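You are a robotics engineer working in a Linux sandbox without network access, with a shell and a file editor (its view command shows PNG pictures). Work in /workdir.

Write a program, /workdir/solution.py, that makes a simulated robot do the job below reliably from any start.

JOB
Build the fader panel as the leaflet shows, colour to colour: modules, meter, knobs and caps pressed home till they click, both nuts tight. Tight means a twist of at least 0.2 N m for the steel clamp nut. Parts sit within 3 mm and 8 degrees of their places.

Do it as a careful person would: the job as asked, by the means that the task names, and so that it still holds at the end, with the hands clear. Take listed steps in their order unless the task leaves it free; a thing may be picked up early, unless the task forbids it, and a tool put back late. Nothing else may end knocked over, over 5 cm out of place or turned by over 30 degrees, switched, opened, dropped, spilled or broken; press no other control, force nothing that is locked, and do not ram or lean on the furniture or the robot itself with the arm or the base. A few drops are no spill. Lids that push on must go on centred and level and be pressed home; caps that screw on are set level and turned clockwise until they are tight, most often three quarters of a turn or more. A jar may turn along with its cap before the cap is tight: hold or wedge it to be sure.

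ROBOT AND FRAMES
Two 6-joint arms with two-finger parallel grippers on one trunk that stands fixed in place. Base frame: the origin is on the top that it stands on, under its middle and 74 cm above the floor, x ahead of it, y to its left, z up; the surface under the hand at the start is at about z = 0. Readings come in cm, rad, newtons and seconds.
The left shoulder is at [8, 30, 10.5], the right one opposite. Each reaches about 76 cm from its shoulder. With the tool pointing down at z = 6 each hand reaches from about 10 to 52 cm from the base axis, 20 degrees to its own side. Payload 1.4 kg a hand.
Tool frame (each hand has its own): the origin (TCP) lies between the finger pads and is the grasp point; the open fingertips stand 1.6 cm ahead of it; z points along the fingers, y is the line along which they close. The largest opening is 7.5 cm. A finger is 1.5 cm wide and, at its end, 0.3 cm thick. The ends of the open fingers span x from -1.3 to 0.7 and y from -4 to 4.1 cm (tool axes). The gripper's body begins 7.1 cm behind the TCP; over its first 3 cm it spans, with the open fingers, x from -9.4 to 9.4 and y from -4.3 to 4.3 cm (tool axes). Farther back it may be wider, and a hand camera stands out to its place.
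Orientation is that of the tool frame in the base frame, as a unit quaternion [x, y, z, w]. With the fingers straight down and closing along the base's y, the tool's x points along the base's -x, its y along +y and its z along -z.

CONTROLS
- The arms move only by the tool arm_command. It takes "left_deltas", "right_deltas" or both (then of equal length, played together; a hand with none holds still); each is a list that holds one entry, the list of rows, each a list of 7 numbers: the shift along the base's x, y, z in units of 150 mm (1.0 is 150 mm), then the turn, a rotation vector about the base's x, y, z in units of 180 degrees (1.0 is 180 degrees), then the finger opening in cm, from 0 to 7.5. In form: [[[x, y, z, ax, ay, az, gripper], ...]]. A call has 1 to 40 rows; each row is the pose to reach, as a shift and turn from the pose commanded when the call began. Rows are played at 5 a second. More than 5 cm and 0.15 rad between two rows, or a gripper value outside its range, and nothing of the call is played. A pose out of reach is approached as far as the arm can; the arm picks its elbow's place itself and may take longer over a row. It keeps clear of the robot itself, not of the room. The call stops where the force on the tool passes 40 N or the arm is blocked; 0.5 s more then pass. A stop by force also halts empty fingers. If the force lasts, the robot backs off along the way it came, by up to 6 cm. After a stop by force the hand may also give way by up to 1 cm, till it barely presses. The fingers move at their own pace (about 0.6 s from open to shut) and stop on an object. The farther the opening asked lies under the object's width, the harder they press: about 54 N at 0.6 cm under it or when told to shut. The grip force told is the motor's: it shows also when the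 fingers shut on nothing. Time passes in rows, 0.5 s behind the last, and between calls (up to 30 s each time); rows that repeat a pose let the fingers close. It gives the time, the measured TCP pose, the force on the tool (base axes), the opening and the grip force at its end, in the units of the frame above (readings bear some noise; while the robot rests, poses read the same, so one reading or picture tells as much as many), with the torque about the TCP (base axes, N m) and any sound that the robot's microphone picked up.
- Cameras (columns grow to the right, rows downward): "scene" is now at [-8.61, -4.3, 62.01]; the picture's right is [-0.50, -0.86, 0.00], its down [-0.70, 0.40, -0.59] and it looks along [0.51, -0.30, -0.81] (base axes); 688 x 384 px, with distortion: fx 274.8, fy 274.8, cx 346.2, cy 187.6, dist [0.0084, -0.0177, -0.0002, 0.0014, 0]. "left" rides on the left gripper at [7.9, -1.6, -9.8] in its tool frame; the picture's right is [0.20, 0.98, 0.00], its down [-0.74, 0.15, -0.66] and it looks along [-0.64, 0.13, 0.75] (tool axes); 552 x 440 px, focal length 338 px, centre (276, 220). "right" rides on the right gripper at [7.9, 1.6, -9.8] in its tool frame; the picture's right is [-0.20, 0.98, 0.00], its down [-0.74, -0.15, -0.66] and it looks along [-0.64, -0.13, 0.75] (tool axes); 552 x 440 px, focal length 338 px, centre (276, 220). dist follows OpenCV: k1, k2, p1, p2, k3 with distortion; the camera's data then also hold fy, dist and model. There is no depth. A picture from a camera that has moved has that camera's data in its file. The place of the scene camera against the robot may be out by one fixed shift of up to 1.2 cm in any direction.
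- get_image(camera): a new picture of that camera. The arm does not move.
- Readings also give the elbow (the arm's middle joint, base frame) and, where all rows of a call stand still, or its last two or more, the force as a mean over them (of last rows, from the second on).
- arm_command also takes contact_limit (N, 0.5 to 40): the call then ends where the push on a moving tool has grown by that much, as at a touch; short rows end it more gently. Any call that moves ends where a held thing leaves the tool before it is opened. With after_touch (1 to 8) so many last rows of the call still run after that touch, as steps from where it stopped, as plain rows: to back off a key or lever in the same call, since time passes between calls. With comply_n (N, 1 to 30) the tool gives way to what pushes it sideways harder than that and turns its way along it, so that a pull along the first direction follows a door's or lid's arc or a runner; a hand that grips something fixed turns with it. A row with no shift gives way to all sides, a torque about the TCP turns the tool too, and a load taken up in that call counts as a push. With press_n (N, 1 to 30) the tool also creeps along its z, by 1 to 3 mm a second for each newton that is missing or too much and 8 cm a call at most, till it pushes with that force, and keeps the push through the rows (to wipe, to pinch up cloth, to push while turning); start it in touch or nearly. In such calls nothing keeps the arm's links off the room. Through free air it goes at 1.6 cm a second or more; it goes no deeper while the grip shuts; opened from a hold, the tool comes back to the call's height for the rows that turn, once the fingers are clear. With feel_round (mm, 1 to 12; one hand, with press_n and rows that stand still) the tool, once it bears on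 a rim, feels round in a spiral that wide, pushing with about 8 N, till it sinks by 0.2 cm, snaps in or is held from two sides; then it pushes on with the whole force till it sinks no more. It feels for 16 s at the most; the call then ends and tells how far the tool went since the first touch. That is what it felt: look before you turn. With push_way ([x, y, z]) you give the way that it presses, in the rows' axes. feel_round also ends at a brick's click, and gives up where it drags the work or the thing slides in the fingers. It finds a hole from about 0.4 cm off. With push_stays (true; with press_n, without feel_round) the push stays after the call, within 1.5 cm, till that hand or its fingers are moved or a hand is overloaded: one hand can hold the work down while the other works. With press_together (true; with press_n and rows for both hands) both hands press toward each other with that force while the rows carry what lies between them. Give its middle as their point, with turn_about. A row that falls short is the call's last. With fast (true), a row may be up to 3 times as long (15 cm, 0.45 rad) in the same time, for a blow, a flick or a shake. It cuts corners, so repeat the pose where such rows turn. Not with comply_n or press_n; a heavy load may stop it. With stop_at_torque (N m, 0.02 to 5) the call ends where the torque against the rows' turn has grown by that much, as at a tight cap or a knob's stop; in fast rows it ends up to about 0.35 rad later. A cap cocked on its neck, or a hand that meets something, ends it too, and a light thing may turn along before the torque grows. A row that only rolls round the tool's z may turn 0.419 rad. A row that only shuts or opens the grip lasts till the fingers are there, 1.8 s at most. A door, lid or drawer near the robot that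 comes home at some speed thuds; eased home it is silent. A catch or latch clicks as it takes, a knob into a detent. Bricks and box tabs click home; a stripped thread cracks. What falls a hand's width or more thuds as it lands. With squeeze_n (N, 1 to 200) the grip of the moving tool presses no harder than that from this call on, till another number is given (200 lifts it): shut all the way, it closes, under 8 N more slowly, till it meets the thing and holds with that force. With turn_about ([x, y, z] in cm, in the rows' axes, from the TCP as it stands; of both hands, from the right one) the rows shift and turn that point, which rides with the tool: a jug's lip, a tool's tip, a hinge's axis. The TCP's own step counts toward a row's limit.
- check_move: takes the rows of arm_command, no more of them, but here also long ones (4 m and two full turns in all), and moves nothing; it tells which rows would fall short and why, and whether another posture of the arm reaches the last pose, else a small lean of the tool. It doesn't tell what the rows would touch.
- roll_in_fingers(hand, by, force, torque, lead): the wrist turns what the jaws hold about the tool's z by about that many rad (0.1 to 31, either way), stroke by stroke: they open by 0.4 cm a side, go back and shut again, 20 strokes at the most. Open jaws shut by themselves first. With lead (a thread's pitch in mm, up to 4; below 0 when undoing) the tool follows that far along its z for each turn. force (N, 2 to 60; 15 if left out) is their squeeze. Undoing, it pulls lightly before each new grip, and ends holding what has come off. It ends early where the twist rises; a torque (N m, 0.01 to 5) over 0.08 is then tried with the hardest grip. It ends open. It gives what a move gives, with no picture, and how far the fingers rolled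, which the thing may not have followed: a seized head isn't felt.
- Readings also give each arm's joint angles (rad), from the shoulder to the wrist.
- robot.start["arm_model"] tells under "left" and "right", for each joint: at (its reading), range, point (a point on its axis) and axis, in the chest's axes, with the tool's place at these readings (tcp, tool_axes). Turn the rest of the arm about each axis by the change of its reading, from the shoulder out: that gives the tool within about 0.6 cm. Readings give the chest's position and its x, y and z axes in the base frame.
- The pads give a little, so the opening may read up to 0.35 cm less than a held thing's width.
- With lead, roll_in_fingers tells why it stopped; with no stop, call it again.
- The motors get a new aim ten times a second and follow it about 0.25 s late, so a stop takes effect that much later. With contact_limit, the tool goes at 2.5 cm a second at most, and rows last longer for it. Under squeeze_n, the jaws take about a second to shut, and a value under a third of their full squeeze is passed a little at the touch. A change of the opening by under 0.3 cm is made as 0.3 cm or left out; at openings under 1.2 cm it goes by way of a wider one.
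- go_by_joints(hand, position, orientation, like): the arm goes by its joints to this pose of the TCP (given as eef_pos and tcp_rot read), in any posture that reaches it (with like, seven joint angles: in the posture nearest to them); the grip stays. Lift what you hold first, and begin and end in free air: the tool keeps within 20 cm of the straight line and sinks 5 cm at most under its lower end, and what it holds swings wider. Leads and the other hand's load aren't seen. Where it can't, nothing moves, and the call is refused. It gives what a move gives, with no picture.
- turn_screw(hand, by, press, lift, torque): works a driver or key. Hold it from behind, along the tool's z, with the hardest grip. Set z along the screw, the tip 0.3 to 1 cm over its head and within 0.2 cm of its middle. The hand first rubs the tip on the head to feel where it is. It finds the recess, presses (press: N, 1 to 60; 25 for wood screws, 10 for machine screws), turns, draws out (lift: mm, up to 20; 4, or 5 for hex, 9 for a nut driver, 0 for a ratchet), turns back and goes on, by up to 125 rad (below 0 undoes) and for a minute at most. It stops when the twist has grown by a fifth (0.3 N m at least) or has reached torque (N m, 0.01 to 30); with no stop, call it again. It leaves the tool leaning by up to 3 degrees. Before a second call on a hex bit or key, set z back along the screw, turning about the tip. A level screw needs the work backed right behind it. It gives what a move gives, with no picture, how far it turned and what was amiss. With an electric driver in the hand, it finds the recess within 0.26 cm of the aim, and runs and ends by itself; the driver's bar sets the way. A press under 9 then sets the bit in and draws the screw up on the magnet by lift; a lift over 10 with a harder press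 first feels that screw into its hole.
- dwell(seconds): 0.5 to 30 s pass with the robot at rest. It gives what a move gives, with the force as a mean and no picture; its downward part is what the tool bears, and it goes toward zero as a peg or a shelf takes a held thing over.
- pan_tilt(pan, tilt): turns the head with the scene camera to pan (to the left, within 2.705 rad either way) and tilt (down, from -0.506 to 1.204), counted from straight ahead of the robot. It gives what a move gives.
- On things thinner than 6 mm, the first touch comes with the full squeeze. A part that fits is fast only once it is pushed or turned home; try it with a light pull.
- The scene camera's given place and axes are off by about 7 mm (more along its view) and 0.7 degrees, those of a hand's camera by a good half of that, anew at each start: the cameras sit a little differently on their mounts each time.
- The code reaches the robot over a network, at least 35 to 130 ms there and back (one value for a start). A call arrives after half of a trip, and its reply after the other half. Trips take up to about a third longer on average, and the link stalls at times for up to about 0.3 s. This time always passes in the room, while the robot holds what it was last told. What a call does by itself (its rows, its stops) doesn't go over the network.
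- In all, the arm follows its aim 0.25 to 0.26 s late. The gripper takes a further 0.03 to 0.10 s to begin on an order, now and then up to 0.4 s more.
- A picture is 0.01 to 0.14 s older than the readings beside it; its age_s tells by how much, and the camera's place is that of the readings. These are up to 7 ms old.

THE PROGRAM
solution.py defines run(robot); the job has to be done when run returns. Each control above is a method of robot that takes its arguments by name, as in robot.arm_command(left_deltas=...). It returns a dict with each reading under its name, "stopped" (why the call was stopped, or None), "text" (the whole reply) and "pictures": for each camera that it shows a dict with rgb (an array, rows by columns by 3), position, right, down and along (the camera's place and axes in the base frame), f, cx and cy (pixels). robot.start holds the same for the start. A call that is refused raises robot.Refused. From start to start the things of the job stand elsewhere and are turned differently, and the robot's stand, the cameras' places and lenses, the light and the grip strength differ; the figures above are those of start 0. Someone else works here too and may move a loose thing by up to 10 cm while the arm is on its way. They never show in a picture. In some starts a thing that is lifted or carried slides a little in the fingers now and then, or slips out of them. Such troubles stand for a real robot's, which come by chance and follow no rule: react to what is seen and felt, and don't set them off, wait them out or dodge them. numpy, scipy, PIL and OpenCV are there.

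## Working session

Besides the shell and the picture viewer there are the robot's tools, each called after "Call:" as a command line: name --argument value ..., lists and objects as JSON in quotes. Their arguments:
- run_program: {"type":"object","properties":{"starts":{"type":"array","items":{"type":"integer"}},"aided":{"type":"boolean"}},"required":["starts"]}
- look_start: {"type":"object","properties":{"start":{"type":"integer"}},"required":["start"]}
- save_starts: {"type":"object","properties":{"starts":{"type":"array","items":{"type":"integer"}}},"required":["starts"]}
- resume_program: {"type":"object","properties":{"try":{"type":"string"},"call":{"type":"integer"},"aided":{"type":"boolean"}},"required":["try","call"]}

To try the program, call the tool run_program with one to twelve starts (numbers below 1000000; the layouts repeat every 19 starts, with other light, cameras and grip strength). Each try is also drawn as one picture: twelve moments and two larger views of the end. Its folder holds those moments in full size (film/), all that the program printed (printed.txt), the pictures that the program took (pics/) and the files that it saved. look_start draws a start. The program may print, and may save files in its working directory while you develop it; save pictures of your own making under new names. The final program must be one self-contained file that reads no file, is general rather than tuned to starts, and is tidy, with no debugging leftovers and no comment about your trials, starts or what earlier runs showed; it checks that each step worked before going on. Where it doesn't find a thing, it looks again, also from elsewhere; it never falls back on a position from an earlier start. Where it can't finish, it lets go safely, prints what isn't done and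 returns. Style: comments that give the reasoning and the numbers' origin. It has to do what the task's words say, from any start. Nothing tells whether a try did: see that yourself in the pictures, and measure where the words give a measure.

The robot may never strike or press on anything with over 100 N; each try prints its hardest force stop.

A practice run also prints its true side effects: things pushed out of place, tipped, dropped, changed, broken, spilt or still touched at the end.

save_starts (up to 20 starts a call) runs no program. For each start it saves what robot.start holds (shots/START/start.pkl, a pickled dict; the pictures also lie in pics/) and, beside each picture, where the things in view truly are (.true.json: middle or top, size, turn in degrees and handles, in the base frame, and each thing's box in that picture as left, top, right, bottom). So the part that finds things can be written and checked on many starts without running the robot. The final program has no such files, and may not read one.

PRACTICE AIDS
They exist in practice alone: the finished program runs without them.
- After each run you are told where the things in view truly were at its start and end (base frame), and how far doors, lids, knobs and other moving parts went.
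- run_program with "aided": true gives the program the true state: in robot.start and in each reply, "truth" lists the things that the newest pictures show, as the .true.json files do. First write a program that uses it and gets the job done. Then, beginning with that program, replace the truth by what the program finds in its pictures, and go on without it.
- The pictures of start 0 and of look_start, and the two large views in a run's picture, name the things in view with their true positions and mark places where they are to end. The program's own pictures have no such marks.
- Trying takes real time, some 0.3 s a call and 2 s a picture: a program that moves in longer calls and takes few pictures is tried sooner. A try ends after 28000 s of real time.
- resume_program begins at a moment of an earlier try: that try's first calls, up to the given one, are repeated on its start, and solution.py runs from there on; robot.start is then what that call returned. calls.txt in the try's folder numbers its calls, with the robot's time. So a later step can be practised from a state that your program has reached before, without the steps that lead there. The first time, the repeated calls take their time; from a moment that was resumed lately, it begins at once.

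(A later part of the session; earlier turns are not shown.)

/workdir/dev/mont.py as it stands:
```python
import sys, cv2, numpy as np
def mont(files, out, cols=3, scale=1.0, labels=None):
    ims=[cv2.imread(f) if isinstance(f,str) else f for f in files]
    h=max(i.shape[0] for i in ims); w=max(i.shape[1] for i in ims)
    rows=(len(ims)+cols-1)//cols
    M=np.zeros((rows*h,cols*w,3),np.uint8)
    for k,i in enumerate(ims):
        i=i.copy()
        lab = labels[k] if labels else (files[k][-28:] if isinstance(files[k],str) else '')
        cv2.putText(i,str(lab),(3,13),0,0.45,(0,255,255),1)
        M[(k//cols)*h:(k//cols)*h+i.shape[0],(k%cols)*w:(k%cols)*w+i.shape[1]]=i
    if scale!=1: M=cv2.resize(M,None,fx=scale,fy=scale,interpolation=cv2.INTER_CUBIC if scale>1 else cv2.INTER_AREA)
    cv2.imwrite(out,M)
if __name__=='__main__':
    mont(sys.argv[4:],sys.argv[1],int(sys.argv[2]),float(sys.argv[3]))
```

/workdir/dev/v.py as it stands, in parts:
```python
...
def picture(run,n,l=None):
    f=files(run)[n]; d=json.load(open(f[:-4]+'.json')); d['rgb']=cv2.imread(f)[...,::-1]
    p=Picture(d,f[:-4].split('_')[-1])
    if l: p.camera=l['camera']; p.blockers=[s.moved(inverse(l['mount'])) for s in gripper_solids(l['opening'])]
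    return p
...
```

View /workdir/view/a.png

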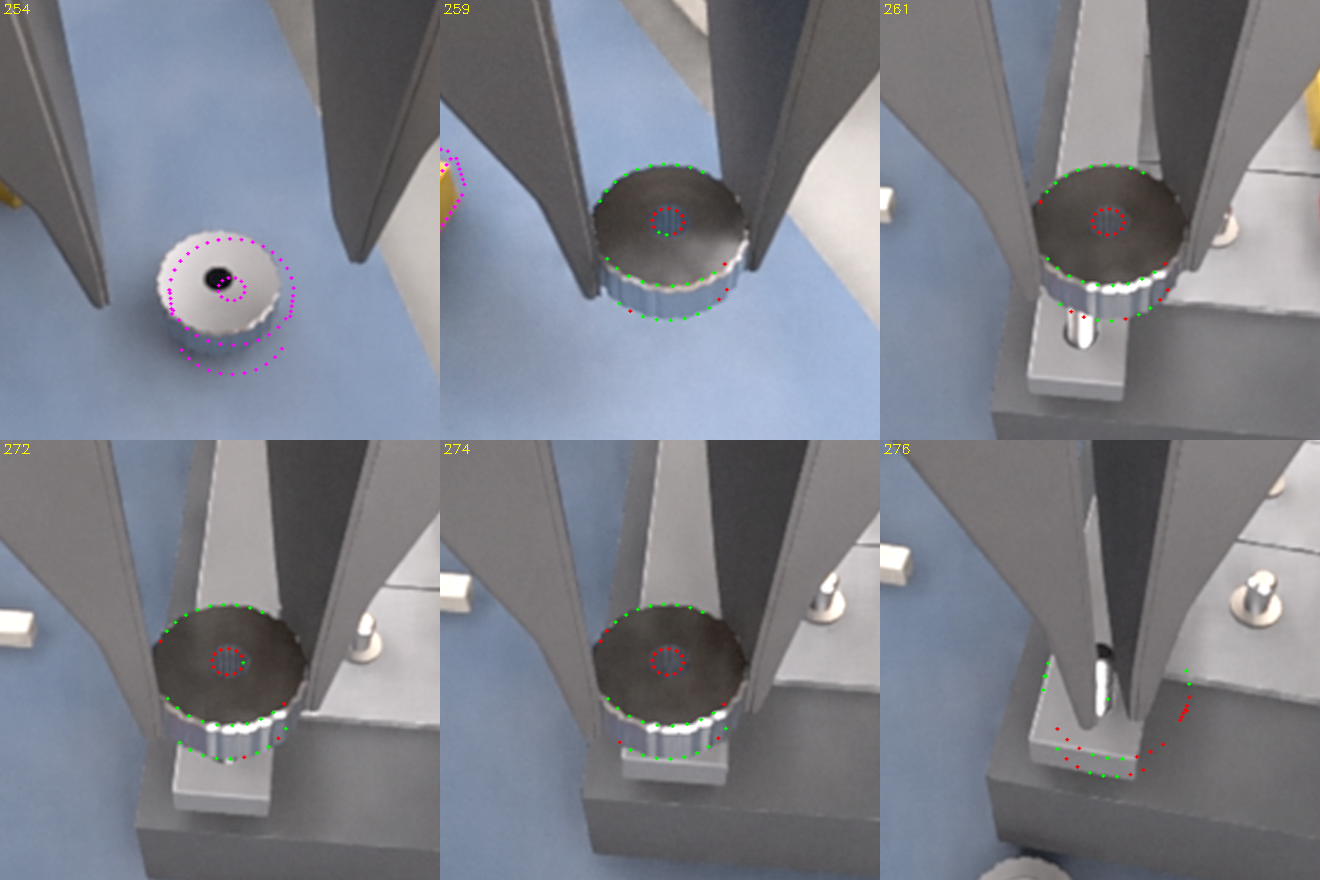

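```bash
cd /workdir; grep -vE "^(left|right|chest|head|fingers|strokes|stopped)" runs/015_start6/dev.txt | awk '/===== red knob/{f=1} f' | cut -c1-200 | head -70; echo; echo START1;  grep -vE "^(left|right|chest|head|fingers|strokes|stopped)" runs/015_start1/dev.txt | grep -vE "look|aim" | cut -c1-160 | head -120
```

```text
346 452s ===== red knob cpu 35
346 452s  plan red knob [ 29.51 -53.54   1.91] 0 0.11 True ('right', True, 0.1, 0, 3.2)
348 455s    look right free 0.11 11
348 455s  plan red knob [ 29.39 -53.66   1.97] 0 0.12 True ('right', True, 0.0, 0, 3.2)
349 456s  at pick [0.02 0.03 0.04] [-0.8 -0.6  0.8]
350 457s  gripped 1.45 1.6
352 458s    look right free 0.98 19 load 0.82 [-0.06 -0.02  1.03] [-0.18  0.07  0.01]
354 463s    look right 0.7 292 5.3 [-0.22  0.09  0.02] [-0.03  0.14  0.32] load 0.93 [-0.03 -0.02  0.97] [-0.35  0.02  0.01]
354 463s   aim [-0.7   0.52  0.96] [0.58 0.93 0.94]
360 467s    look right 0.67 261 2.0 [ 0.02  0.04 -0.02] [ 0.03 -0.08  0.12] load 0.82 [-0.02 -0.01  0.95] [-0.25  0.13  0.  ]
360 467s   aim [ 0.24 -0.04  0.01] [-0.05 -0.59 -0.94]
363 468s    look right 0.68 275 2.8 [-0.04 -0.07 -0.01] [-0.14  0.    0.12] load 0.87 [-0.02 -0.02  0.96] [-0.3   0.06  0.  ]
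363 468s   aim [-0.05 -0.06  0.02] [0.17 0.2  0.05]
365 470s    look right 0.66 238 0.8 [-0.08 -0.15  0.13] [ 0.36 -0.45 -0.12] load 0.85 [-0.02 -0.01  0.95] [-0.26  0.05  0.  ]
365 470s   down [0.21 0.17 0.98] [ 0.86 -1.15 -0.16] [1.6 0.7 7.9]
367 471s    look right 0.67 269 2.0 [-0.05 -0.03 -0.02] [-0.09  0.02  0.1 ] load 0.82 [-0.02 -0.01  0.95] [-0.25 -0.13  0.  ]
367 471s   aim [0.18 0.16 0.23] [ 0.5  -0.45 -0.1 ]
371 474s    look right 0.65 276 2.9 [ 0.   -0.03  0.02] [-0.07 -0.1   0.17] load 0.84 [-0.02 -0.01  0.96] [-0.27  0.11  0.  ]
371 474s   aim [ 0.   -0.01  0.1 ] [0.13 0.14 0.88]
373 475s    look right 0.68 260 0.9 [-0.11 -0.06  0.15] [ 0.5  -0.47  0.07] load 0.85 [-0.02 -0.02  0.96] [-0.29  0.09  0.  ]
373 475s   down [0.28 0.25 0.97] [ 1.17 -1.17  0.  ] [ 2.2  3.4 10.7]
375 476s    look right 0.68 274 2.1 [-0.06 -0.04  0.  ] [-0.09  0.05  0.07] load 0.91 [-0.   -0.01  0.95] [-0.38  0.41  0.  ]
375 476s   aim [-0.06 -0.04 -0.07] [-0.24  0.27 -0.12]
377 478s    look right 0.67 235 1.1 [ 0.03 -0.07  0.14] [ 0.63 -0.74 -0.14] load 0.82 [-0.01 -0.02  0.95] [-0.24  0.3   0.  ]
377 478s   down [0.3  0.27 0.99] [ 1.3  -1.62 -0.1 ] [2.4 2.1 9.1]
379 479s    look right free 0.56 271 load 0.91 [-0.01 -0.01  0.95] [-0.31  0.47  0.  ]
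379 479s   aim [-0.04  0.01 -0.12] [ 0.03  0.11 -0.08]
380 479s    look right 0.7 275 2.5 [-0.07 -0.01  0.02] [-0.06  0.    0.16] load 0.87 [-0.01 -0.01  0.95] [-0.32  0.61  0.  ]
380 479s   aim [-0.11  0.   -0.11] [-0.13  0.18  0.06]
384 482s    look right 0.66 272 2.7 [-0.04 -0.05  0.07] [-0.05 -0.05  0.09] load 0.87 [-0.01 -0.01  0.95] [-0.23  0.41  0.  ]
384 482s   aim [ 0.06 -0.05 -0.07] [-0.24 -0.18  0.12]
386 483s    look right 0.7 246 1.1 [-0.04 -0.13  0.18] [ 0.31 -0.89 -0.03] load 0.87 [-0.01 -0.01  0.95] [-0.25  0.33  0.  ]
386 483s   down [0.14 0.06 0.97] [ 0.72 -1.37 -0.36] [ 2.5  1.1 10.5]
389 485s    look right 0.73 252 1.3 [-0.04 -0.18  0.26] [ 0.21 -0.93  0.19] load 0.91 [ 0.01 -0.    0.92] [-0.24  0.58  0.  ]
389 485s   press 14 [-0.17  0.02  0.98] [ 0.44 -0.21  0.14] [ 0.5  0.  21.4]
391 486s    look right 0.68 253 1.6 [ 0.06 -0.08  0.32] [ 0.4  -1.14  0.28] load 0.93 [ 0.01 -0.01  0.93] [-0.21  0.75  0.  ]
391 486s   press 20 [-0.18  0.03  0.97] [ 0.35 -0.24  0.22] [ 0.2  0.3 26.1]
393 487s    look right 0.69 253 2.2 [0.19 0.04 0.51] [ 0.71 -1.43  0.31] load 0.94 [ 0.01 -0.01  0.92] [-0.16  0.61  0.  ]
393 487s   press 26 [-0.18  0.03  0.98] [ 0.5  -0.33  0.25] [-1.3 -0.5 29.3]
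395 488s    look right 0.72 252 3.0 [0.18 0.04 0.79] [ 0.78 -1.74  0.23] load 0.94 [0.02 0.   0.91] [-0.1   0.57  0.  ]
395 488s   press 32 [-0.18  0.04  0.96] [ 0.56 -0.69  0.17] [-0.7 -0.4 34.7]
400 492s    look right free 0.58 326
400 492s  confirm red knob 0.47 [-0.13  0.12 -0.13] [-3.01 -3.76  0.04]
400 492s ===== yellow knob cpu 39
400 492s  plan yellow knob [50.06 22.12  1.76] 0 0.12 True ('left', True, 1.7, 18, 3.2)
403 499s    look left free 0.0 0
403 499s  plan yellow knob [49.73 20.99  1.65] 0 0.07 True ('left', True, 1.6, 18, 3.2)
406 502s  at pick [ 0.03 -0.01  0.01] [ 0.4  0.1 -0.5]
407 503s  gripped 1.47 1.6
409 504s    look left free 0.0 0 load 0.85 [-0.26 -0.01  1.24] [ 0.13  0.85 -0.01]
411 508s    look left free 0.52 697 load 0.77 [-0.14 -0.03  1.02] [-0.12 -1.42  0.06]
411 508s   aim [-1.08  0.26 -0.18] [ 0.4   0.04 -0.94]
412 508s    look left free 0.15 691 load 0.81 [-0.17 -0.02  1.09] [-0.03 -0.65  0.03]
412 508s   aim [-1.05  0.24 -0.23] [ 0.87  0.65 -0.95]
413 508s    look left free 0.15 690 load 0.8 [-0.19 -0.02  1.12] [-0.03 -0.97  0.03]
413 508s   aim [-1.02  0.21 -0.25] [ 0.65  0.42 -0.95]
414 508s    look left free 0.14 689 load 0.8 [-0.18 -0.02  1.1 ] [-0.03 -0.7   0.03]
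414 508s   aim [-1.04  0.23 -0.24] [ 0.84  0.62 -0.95]
415 508s    look left free 0.15 688 load 0.8 [-0.19 -0.02  1.11] [-0.02 -0.97  0.03]
415 508s   aim [-1.03  0.22 -0.25] [ 0.64  0.43 -0.95]
416 508s    look left free 0.15 688 load 0.8 [-0.18 -0.02  1.1 ] [-0.03 -0.86  0.04]
416 508s   aim [-1.04  0.22 -0.24] [ 0.72  0.5  -0.95]
418 511s    look left free 0.52 685 load 0.78 [-0.2  -0.02  1.11] [-0.03 -1.47  0.03]
418 511s   down [-0.49 -0.33  0.82] [-1.3  -0.2  -0.38] [-2.3  0.7  5.9]
420 512s    look left free 0.46 684 load 0.81 [-0.19 -0.02  1.09] [-0.12 -1.06  0.06]
420 512s   aim [-0.   -0.18  0.29] [-0.48 -0.23 -0.06]
421 512s    look left free 0.5 691 load 0.84 [-0.21 -0.01  1.12] [-0.08 -1.18  0.04]
421 512s   aim [ 0.02 -0.2   0.27] [-0.59 -0.29 -0.05]
422 512s    look left free 0.5 697 load 0.84 [-0.2  -0.01  1.11] [-0.04 -0.91  0.03]
422 512s   aim [ 0.01 -0.19  0.28] [-0.43 -0.07 -0.06]

START1
5 6s    fingers 7.5 0.84
10 11s    fingers 5.0 0.81
13 15s    fingers 3.0 0.84
16 20s    fingers 1.81 0.75
18 22s calibrated left [ 0.35 -0.05 -0.27] [ 0.6   0.07  0.18 -0.32  0.84 -2.21] [-0.26  1.03 -0.32]
30 48s    fingers 7.5 0.9
36 59s    fingers 5.0 0.73
39 64s    fingers 3.0 0.74
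42 67s    fingers 1.81 0.82
44 70s calibrated right [ 0.47 -0.02 -0.54] [ 0.14  0.1  -0.05 -0.89  1.97  1.9 ] [-1.    1.24 -0.3 ]
65 114s survey [('red module', [28.7, -35.6, 3.1], 0.05), ('meter', [44.9, -29.6, 2.7], 0.19), ('blue module', [29.0, 12.5, 3.1], 0.03), ('green module', [29.0,
65 114s ===== red module cpu 17
65 114s  plan red module [ 28.73 -35.57   3.05] 0 0.05 True ('right', True, 0.3, 0, 4.15)
67 119s  plan red module [ 28.7  -35.52   3.1 ] 0 0.05 True ('right', True, 0.0, 0, 4.15)
70 122s  at pick [ 0.04 -0.06  0.09] [ 0.4 -0.3  0.1]
71 123s  gripped 2.53 2.55
88 138s   down [-0.21 -0.02  1.26] [0.41 8.25 0.04] [2.1 0.4 9.2]
90 139s   press 14 [-0.21 -0.02  1.27] [0.45 8.28 0.04] [ 0.2  1.2 21.1]
92 140s   press 20 [-0.21 -0.    1.27] [0.71 8.29 0.03] [-1.1  0.1 26.7]
94 141s   press 26 [-0.2  -0.01  1.26] [0.61 8.23 0.03] [-4.6  0.6 30.2]
96 142s   press 32 [-0.2  -0.01  1.26] [ 0.58  8.25 -0.02] [-6.6 -2.3 35.2]
101 146s  confirm red module 0.39 [-0.04 -0.06  0.15] [ 2.95 -0.17  0.85]
101 146s ===== yellow module cpu 19
101 146s  plan yellow module [ 28.66 -43.55   3.14] 0 0.2 True ('right', True, 0.0, 0, 4.15)
103 149s  plan yellow module [ 28.73 -43.4    3.12] 0 0.08 True ('right', True, 0.0, 0, 4.15)
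104 150s  at pick [-0.01 -0.    0.08] [-0.4  0.1  0.8]
105 151s  gripped 2.53 2.55
116 161s   down [-0.2   0.41  2.3 ] [ 2.15  0.53 -0.07] [ 2.7 -0.8 16.7]
125 165s   down [0.12 0.01 0.08] [-0.18 -0.76 -0.17] [1.  0.  5.1]
126 166s    ! arm_command None ['heard: snap']
127 166s   press 14 [ 0.15  0.01 -0.08] [ 0.03 -0.54 -0.18] [-1.3 -0.3 14.5]
132 170s  confirm yellow module 0.94 [-0.    0.07  0.08] [ 0.04  0.03 -0.26]
132 170s ===== blue module cpu 22
132 170s  plan blue module [29.   12.53  3.05] 0 0.03 True ('right', True, 1.7, 12, 3.52)
134 174s  plan blue module [28.96 12.56  3.1 ] 0 0.18 True ('right', True, 1.6, 12, 3.52)
138 179s  at pick [-0.02 -0.02  0.21] [ 0.  -0.6  0.4]
139 180s  gripped 1.95 1.92
150 189s   down [0.01 0.04 0.2 ] [0.47 0.39 0.02] [ 0.7 -0.5  5.6]
151 190s    ! arm_command None ['heard: snap']
152 190s   press 14 [ 0.03 -0.07 -0.  ] [-0.4   0.09 -0.06] [ 0.4 -1.3 16.3]
157 195s  confirm blue module 0.95 [ 0.04 -0.01  0.08] [-0.09  0.16 -0.  ]
157 195s ===== green module cpu 25
157 195s  plan green module [28.95  4.5   3.05] 0 0.04 True ('right', True, 0.4, 6, 4.15)
159 199s  plan green module [28.94  4.55  3.13] 0 0.07 True ('right', True, 0.2, 6, 4.15)
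161 202s  at pick [-0.06 -0.04 -0.  ] [-2.  -2.6 -1.2]
162 203s  gripped 2.53 2.55
176 216s   down [ 0.02 -0.02  0.12] [ 0.1  -0.09 -0.16] [-0.3 -0.5  5.1]
178 217s   press 14 [ 0.05 -0.02  0.08] [-0.01 -0.16 -0.23] [-0.1 -0.2 15.8]
179 218s    ! arm_command None ['heard: snap']
180 218s   press 20 [-0.01 -0.02  0.06] [-0.03  0.1  -0.2 ] [-2.7 -1.5 21.3]
185 222s  confirm green module 0.91 [-0.01  0.01  0.05] [ 0.52  0.01 -0.22]
185 222s ===== None meter cpu 28
185 222s  plan meter [ 45.01 -29.38   2.74] 0 0.11 True ('right', True, 0.1, 0, 6.76)
187 225s  plan meter [ 44.89 -29.47   2.85] 0 0.12 True ('right', True, 0.1, 0, 6.76)
191 228s  at pick [-0.04 -0.02  0.01] [ 1.8 -0.7  0.3]
192 230s  gripped 5.11 5.16
204 242s   down [-0.07  0.    0.14] [ 0.14 -0.    0.21] [ 1.2 -0.9  3.4]
205 243s    ! arm_command None ['heard: snap']
206 243s   press 14 [-0.04 -0.01  0.04] [0.17 0.07 0.25] [ 1.6  0.6 18.7]
211 247s  confirm meter 0.91 [-0.03 -0.03  0.03] [0.   0.2  0.11]
211 247s ===== None clamp bar cpu 29
211 247s  plan clamp bar [ 45.88 -12.61   2.24] 0 0.05 True ('right', True, 0.5, 0, 3.6)
213 252s  plan clamp bar [ 45.82 -12.49   2.22] 0 0.09 True ('right', True, 0.3, 0, 3.6)
214 253s  at pick [-0.1  -0.06  0.01] [0.4 0.  1. ]
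215 254s  gripped 1.95 2.0
229 269s   down [0.16 0.1  2.51] [ 0.09 -2.55 -0.2 ] [ 0.4  2.7 14.6]
236 274s   down [0.1  0.12 2.49] [ 0.04 -2.25 -0.19] [ 0.5  3.3 15. ]
245 281s   down [0.05 0.07 2.46] [ 0.16 -2.35  0.02] [ 0.4  2.8 15.3]
256 289s   down [0.08 0.01 2.48] [ 0.31 -2.49 -0.29] [ 0.1  1.7 14.6]
259 291s   press 4 [0.06 0.08 2.46] [ 0.59 -2.24  0.1 ] [-0.3  2.  17.3]
264 295s  confirm clamp bar 0.05 [-0.   -0.   -0.11] [-0.71 -0.04  0.06]
264 295s ===== None nut cpu 33
264 295s  plan nut [34.86 32.06  0.62] 0 0.13 True ('left', True, 0.8, 0, 4.18)
267 302s  plan nut [34.9  31.73  0.63] 0 0.2 True ('left', True, 0.9, 0, 4.18)
268 303s  at pick [0.05 0.01 0.09] [-0.8  0.3  1.8]
269 305s  gripped 2.41 2.58
280 317s   down [-0.14 -0.44  2.12] [-2.02 -1.56 -0.18] [ 0.5 -3.8  8.2]
281 319s    ! roll_in_fingers the wrist has no room to roll ['fingers rolled: 0.0', 'strokes: 0', 'stopped: the wrist has no room to roll']
282 319s   rolled time_s: 319.0
283 322s    ! roll_in_fingers the wrist has no room to roll ['fingers rolled: 0.0', 'strokes: 0', 'stopped: the wrist has no room to roll']
284 322s   rolled time_s: 321.5
285 324s    ! roll_in_fingers the wrist has no room to roll ['fingers rolled: 0.0', 'strokes: 0', 'stopped: the wrist has no room to roll']
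286 324s   rolled time_s: 323.9
290 327s  confirm nut 0.46 [-0.06  0.05  1.18] [-3.67 -1.79 -0.13]
290 327s ===== None nut cpu 37
290 327s  plan nut [ 29.28 -49.39   1.53] 0 0.3 True ('right', True, 0.1, 0, 4.18)
293 335s  plan nut [ 29.17 -49.38   1.66] 0 0.37 True ('right', True, 0.1, 0, 4.18)
295 338s  at pick [ 0.02 -0.09 -0.07] [ 1.4 -1.   1.3]
296 338s  gripped 2.31 2.58
307 346s   down [0.03 0.12 1.39] [ 0.82 -0.59 -0.08] [ 2.5  0.1 12.3]
308 368s    ! roll_in_fingers the grip shut on nothing ['fingers rolled: 0.873', 'strokes: 1', 'stopped: the grip shut on nothing']
309 368s   rolled time_s: 368.2
310 371s    ! roll_in_fingers the jaws are shut, and hold nothing ['fingers rolled: 0.0', 'strokes: 0', 'stopped: the jaws are shut, and hold nothing']
311 371s   rolled time_s: 370.7
312 373s    ! roll_in_fingers the jaws are shut, and hold nothing ['fingers rolled: 0.0', 'strokes: 0', 'stopped: the jaws are shut, and hold nothing']
313 373s   rolled time_s: 373.1
317 377s  confirm nut 0.22 [-0.03  0.    0.17] [0.2  0.69 0.43]
317 377s ===== red knob cpu 40
317 377s  plan red knob [ 13.55 -51.76   0.76] 0 0.06 True ('right', True, 0.1, 0, 3.2)
319 381s  plan red knob [ 13.69 -51.56   0.92] 0 0.1 True ('right', True, 0.0, 0, 3.2)
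323 385s  at pick [-0.05  0.11 -0.08] [-0.9  1.3  1. ]
324 386s  gripped 1.5 1.6
335 395s   down [-0.47 -0.1   1.4 ] [ 0.06 -0.37 -0.1 ] [0.5 1.4 7.9]
344 399s   down [-0.21 -0.03  1.22] [ 0.29 -0.29  0.09] [ 1.   0.2 12.3]
353 402s   down [-0.03  0.07  1.26] [ 0.8  -0.82  0.03] [2.  1.  7.3]
362 406s   down [0.09 0.12 1.21] [ 0.38 -0.58  0.01] [ 0.2  0.7 11.9]
365 408s   press 14 [-0.13 -0.24  1.09] [-0.08 -0.6  -0.13] [-1.4  0.1 22.6]
367 409s   press 20 [-0.34 -0.41  0.73] [-0.27 -0.34 -0.03] [-2.  -0.6 24.8]
369 410s   press 26 [-0.28 -0.41  0.51] [-0.68  0.15 -0.07] [-0.6  0.8 30.7]
371 411s   press 32 [-0.32 -0.44  0.57] [-0.5  -0.44 -0.05] [-1.2  1.9 37.1]
376 416s  confirm red knob 0.24 [-0.05 -0.   -0.27] [0.04 0.29 0.03]
376 416s ===== yellow knob cpu 46
376 416s  plan yellow knob [35.84 25.52  0.83] 0 0.12 True ('left', True, 2.8, 18, 3.2)
379 424s  plan yellow knob [35.94 25.55  0.91] 0 0.07 True ('left', True, 2.5, 12, 2.7)
381 427s  plan yellow knob [35.95 25.5   0.81] 0 0.08 True ('left', True, 2.6, 18, 3.2)
383 430s  plan yellow knob [35.95 25.5   0.9 ] 0 0.05 True ('left', True, 2.5, 18, 3.2)
387 434s  at pick [ 0.04  0.02 -0.  ] [ 0.1 -1.   0.5]
388 435s  gripped 1.48 1.6
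399 444s   down [-0.82  0.35  0.4 ] [ 0.54  1.24 -0.14] [ 2.3 -4.6  4.4]
401 445s   press 14 [-0.86  0.47  0.07] [ 0.79  1.2  -0.15] [-1.8 -0.6 15.9]
```

```bash
cd /workdir; grep -nE "gripped 2\.[34]" -A3 runs/015_start*/dev.txt | grep look | cut -c1-120; cat > /tmp/z.py <<'E'
import sys; sys.path.insert(0,'/workdir/dev')
from v import *
ims=[];lab=[]
for run,n,u,v in (('015_start6',254,276,170),('015_start6',259,270,192),('015_start6',261,270,180),('015_start1',267,276,165),('015_start1',271,276,195),('015_start1',293,276,165),('015_start1',298,276,195),('015_start6',354,270,180)):
    im=picture(run,n).rgb[v-48:v+48,u-48:u+48,::-1]; im=np.clip((im/max(120,np.percentile(im,99)))**.7*255,0,255).astype(np.uint8)
    ims.append(cv2.rotate(cv2.resize(im,None,fx=4,fy=4,interpolation=cv2.INTER_CUBIC),cv2.ROTATE_180)); lab.append(f'{run} {n}')
mont(ims,'/workdir/view/a.png',4,1,lab)
E
python3 /tmp/z.py
```

```text
runs/015_start1/dev.txt-213-271 306s    look left free 0.0 0 load 0.55 [ 0.09 -0.    1.16] [-0.19 -0.43  0.  ]
runs/015_start1/dev.txt-214-273 313s    look left free 0.56 680 load 0.65 [0.05 0.   1.31] [ 0.15 -0.2  -0.  ]
runs/015_start1/dev.txt-317-298 340s    look right free 0.0 0 load 0.71 [-0.87 -0.14  1.85] [0. 0. 0.]
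runs/015_start1/dev.txt-318-300 343s    look right free 0.55 224 load 0.7 [-0.94 -0.14  1.94] [-0.14 -0.84 -0.02]
runs/015_start1/dev.txt-697-574 706s    look left free 0.99 14 load 0.9 [-0.18 -0.01  1.23] [ 0.11  0.91 -0.11]
runs/015_start1/dev.txt-698-576 711s    look left 0.69 1078 2.4 [ 0.08 -0.    0.05] [-0.13  0.03  0.19] load 0.95 [-0.18
runs/015_start6/dev.txt-173-259 277s    look right free 0.97 18 load 0.69 [-0.46 -0.14  1.68] [0. 0. 0.]
runs/015_start6/dev.txt-174-261 282s    look right 0.79 845 4.4 [-0.06 -0.17 -0.11] [-0.24  0.36 -0.14] load 0.59 [-0.47
runs/015_start6/dev.txt-273-293 376s    look left free 0.0 0 load 0.53 [-0.31  0.01  1.21] [-0.13  2.94 -0.  ]
runs/015_start6/dev.txt-274-295 381s    look left 0.73 397 2.7 [-0.19  0.04  0.03] [ 0.04  0.05 -0.15] load 0.62 [-0.09 
runs/015_start6/dev.txt-282-307 400s    look right 0.68 77 2.6 [ 0.08  0.03 -0.02] [-0.01 -0.08  0.09] load 0.7 [-0.43 -
runs/015_start6/dev.txt-283-309 404s    look right 0.66 176 3.6 [-0.   -0.12  0.1 ] [-0.08 -0.08 -0.15] load 0.6 [-0.42 
```

View /workdir/view/a.png

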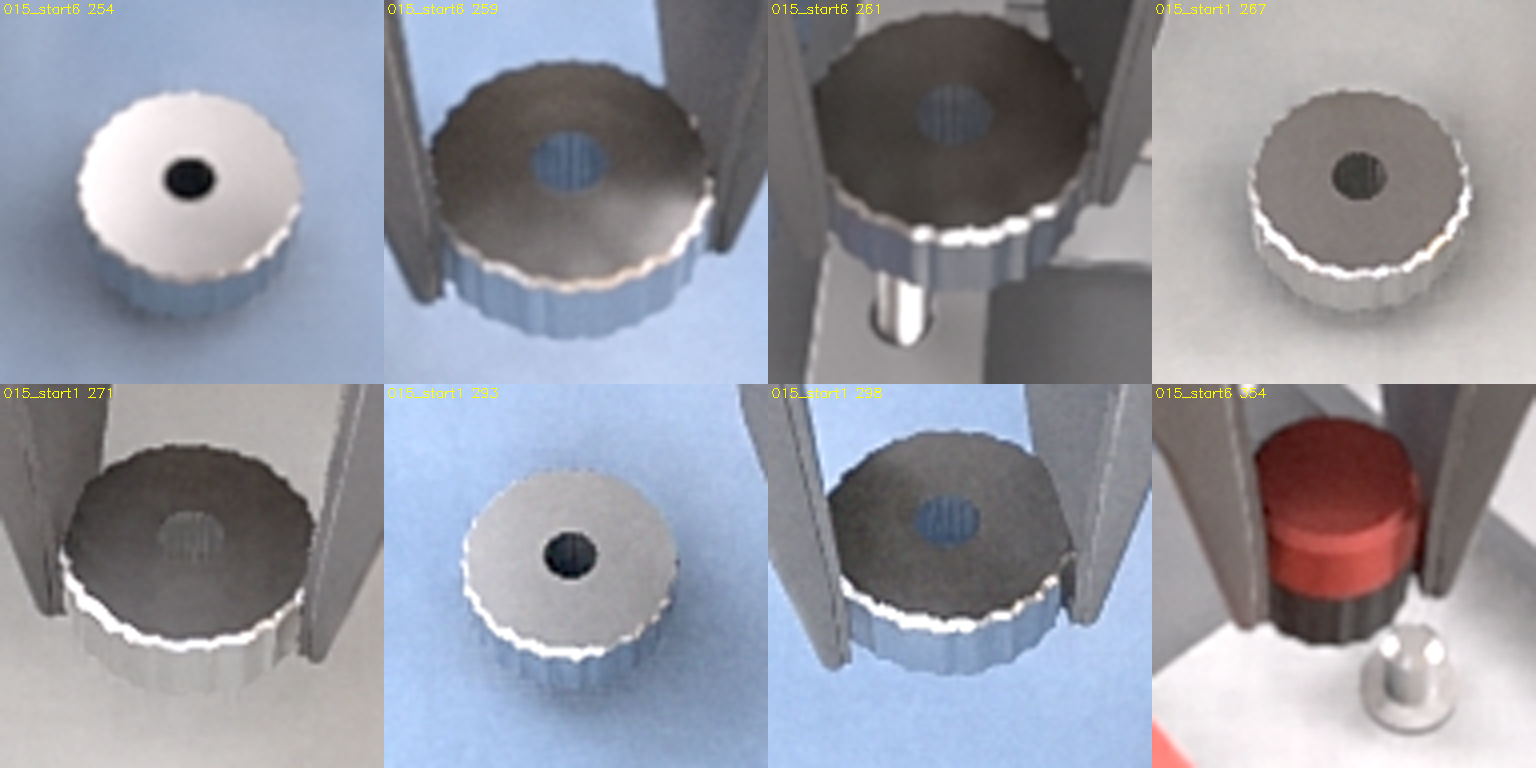

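```bash
cd /workdir; wc -l src/*.py dev/*.py; cat solution.py
```

```text
left arm: J1,J6 sign -1 (heading=-q1); right arm +1: use chain.sign
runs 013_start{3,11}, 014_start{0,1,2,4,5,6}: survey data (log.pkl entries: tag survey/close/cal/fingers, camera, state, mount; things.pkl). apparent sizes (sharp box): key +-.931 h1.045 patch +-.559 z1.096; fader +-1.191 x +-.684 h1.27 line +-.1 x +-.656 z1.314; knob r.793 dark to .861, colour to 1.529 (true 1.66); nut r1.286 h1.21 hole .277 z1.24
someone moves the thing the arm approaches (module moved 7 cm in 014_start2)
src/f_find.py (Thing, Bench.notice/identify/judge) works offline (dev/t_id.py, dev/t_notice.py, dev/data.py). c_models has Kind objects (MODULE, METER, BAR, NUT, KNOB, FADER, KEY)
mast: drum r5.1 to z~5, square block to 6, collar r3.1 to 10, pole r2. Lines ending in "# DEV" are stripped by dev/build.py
   105 src/a_geometry.py
   384 src/b_vision.py
   209 src/c_models.py
   344 src/d_arm.py
   147 src/e_space.py
   428 src/f_find.py
   221 src/g_grasp.py
   331 src/h_look.py
   195 src/i_job.py
    28 dev/armfit.py
    27 dev/armfit2.py
    43 dev/ba0.py
    45 dev/ba_c.py
    32 dev/ba_f.py
    57 dev/ba_m.py
    32 dev/ba_p.py
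    30 dev/ba_s.py
    43 dev/base.py
    16 dev/crops.py
    11 dev/data.py
    52 dev/drive.py
    82 dev/exp.py
    11 dev/fkres.py
    30 dev/kin.py
    66 dev/kin2.py
    18 dev/m1.py
    15 dev/mont.py
    13 dev/show.py
    10 dev/step.py
    19 dev/step2.py
    82 dev/survey_exp.py
     9 dev/t_console.py
    32 dev/t_id.py
    19 dev/t_notice.py
    24 dev/t_plan.py
    52 dev/tools.py
    18 dev/top.py
    18 dev/tri.py
    25 dev/tri2.py
    35 dev/v.py
    13 dev/zoom.py
    14 dev/zoomt.py
  3385 total
import os; os.environ['OPENBLAS_NUM_THREADS']='1'
import sys; sys.path[:0]=['/workdir/dev','/workdir/src']
from drive import run
```

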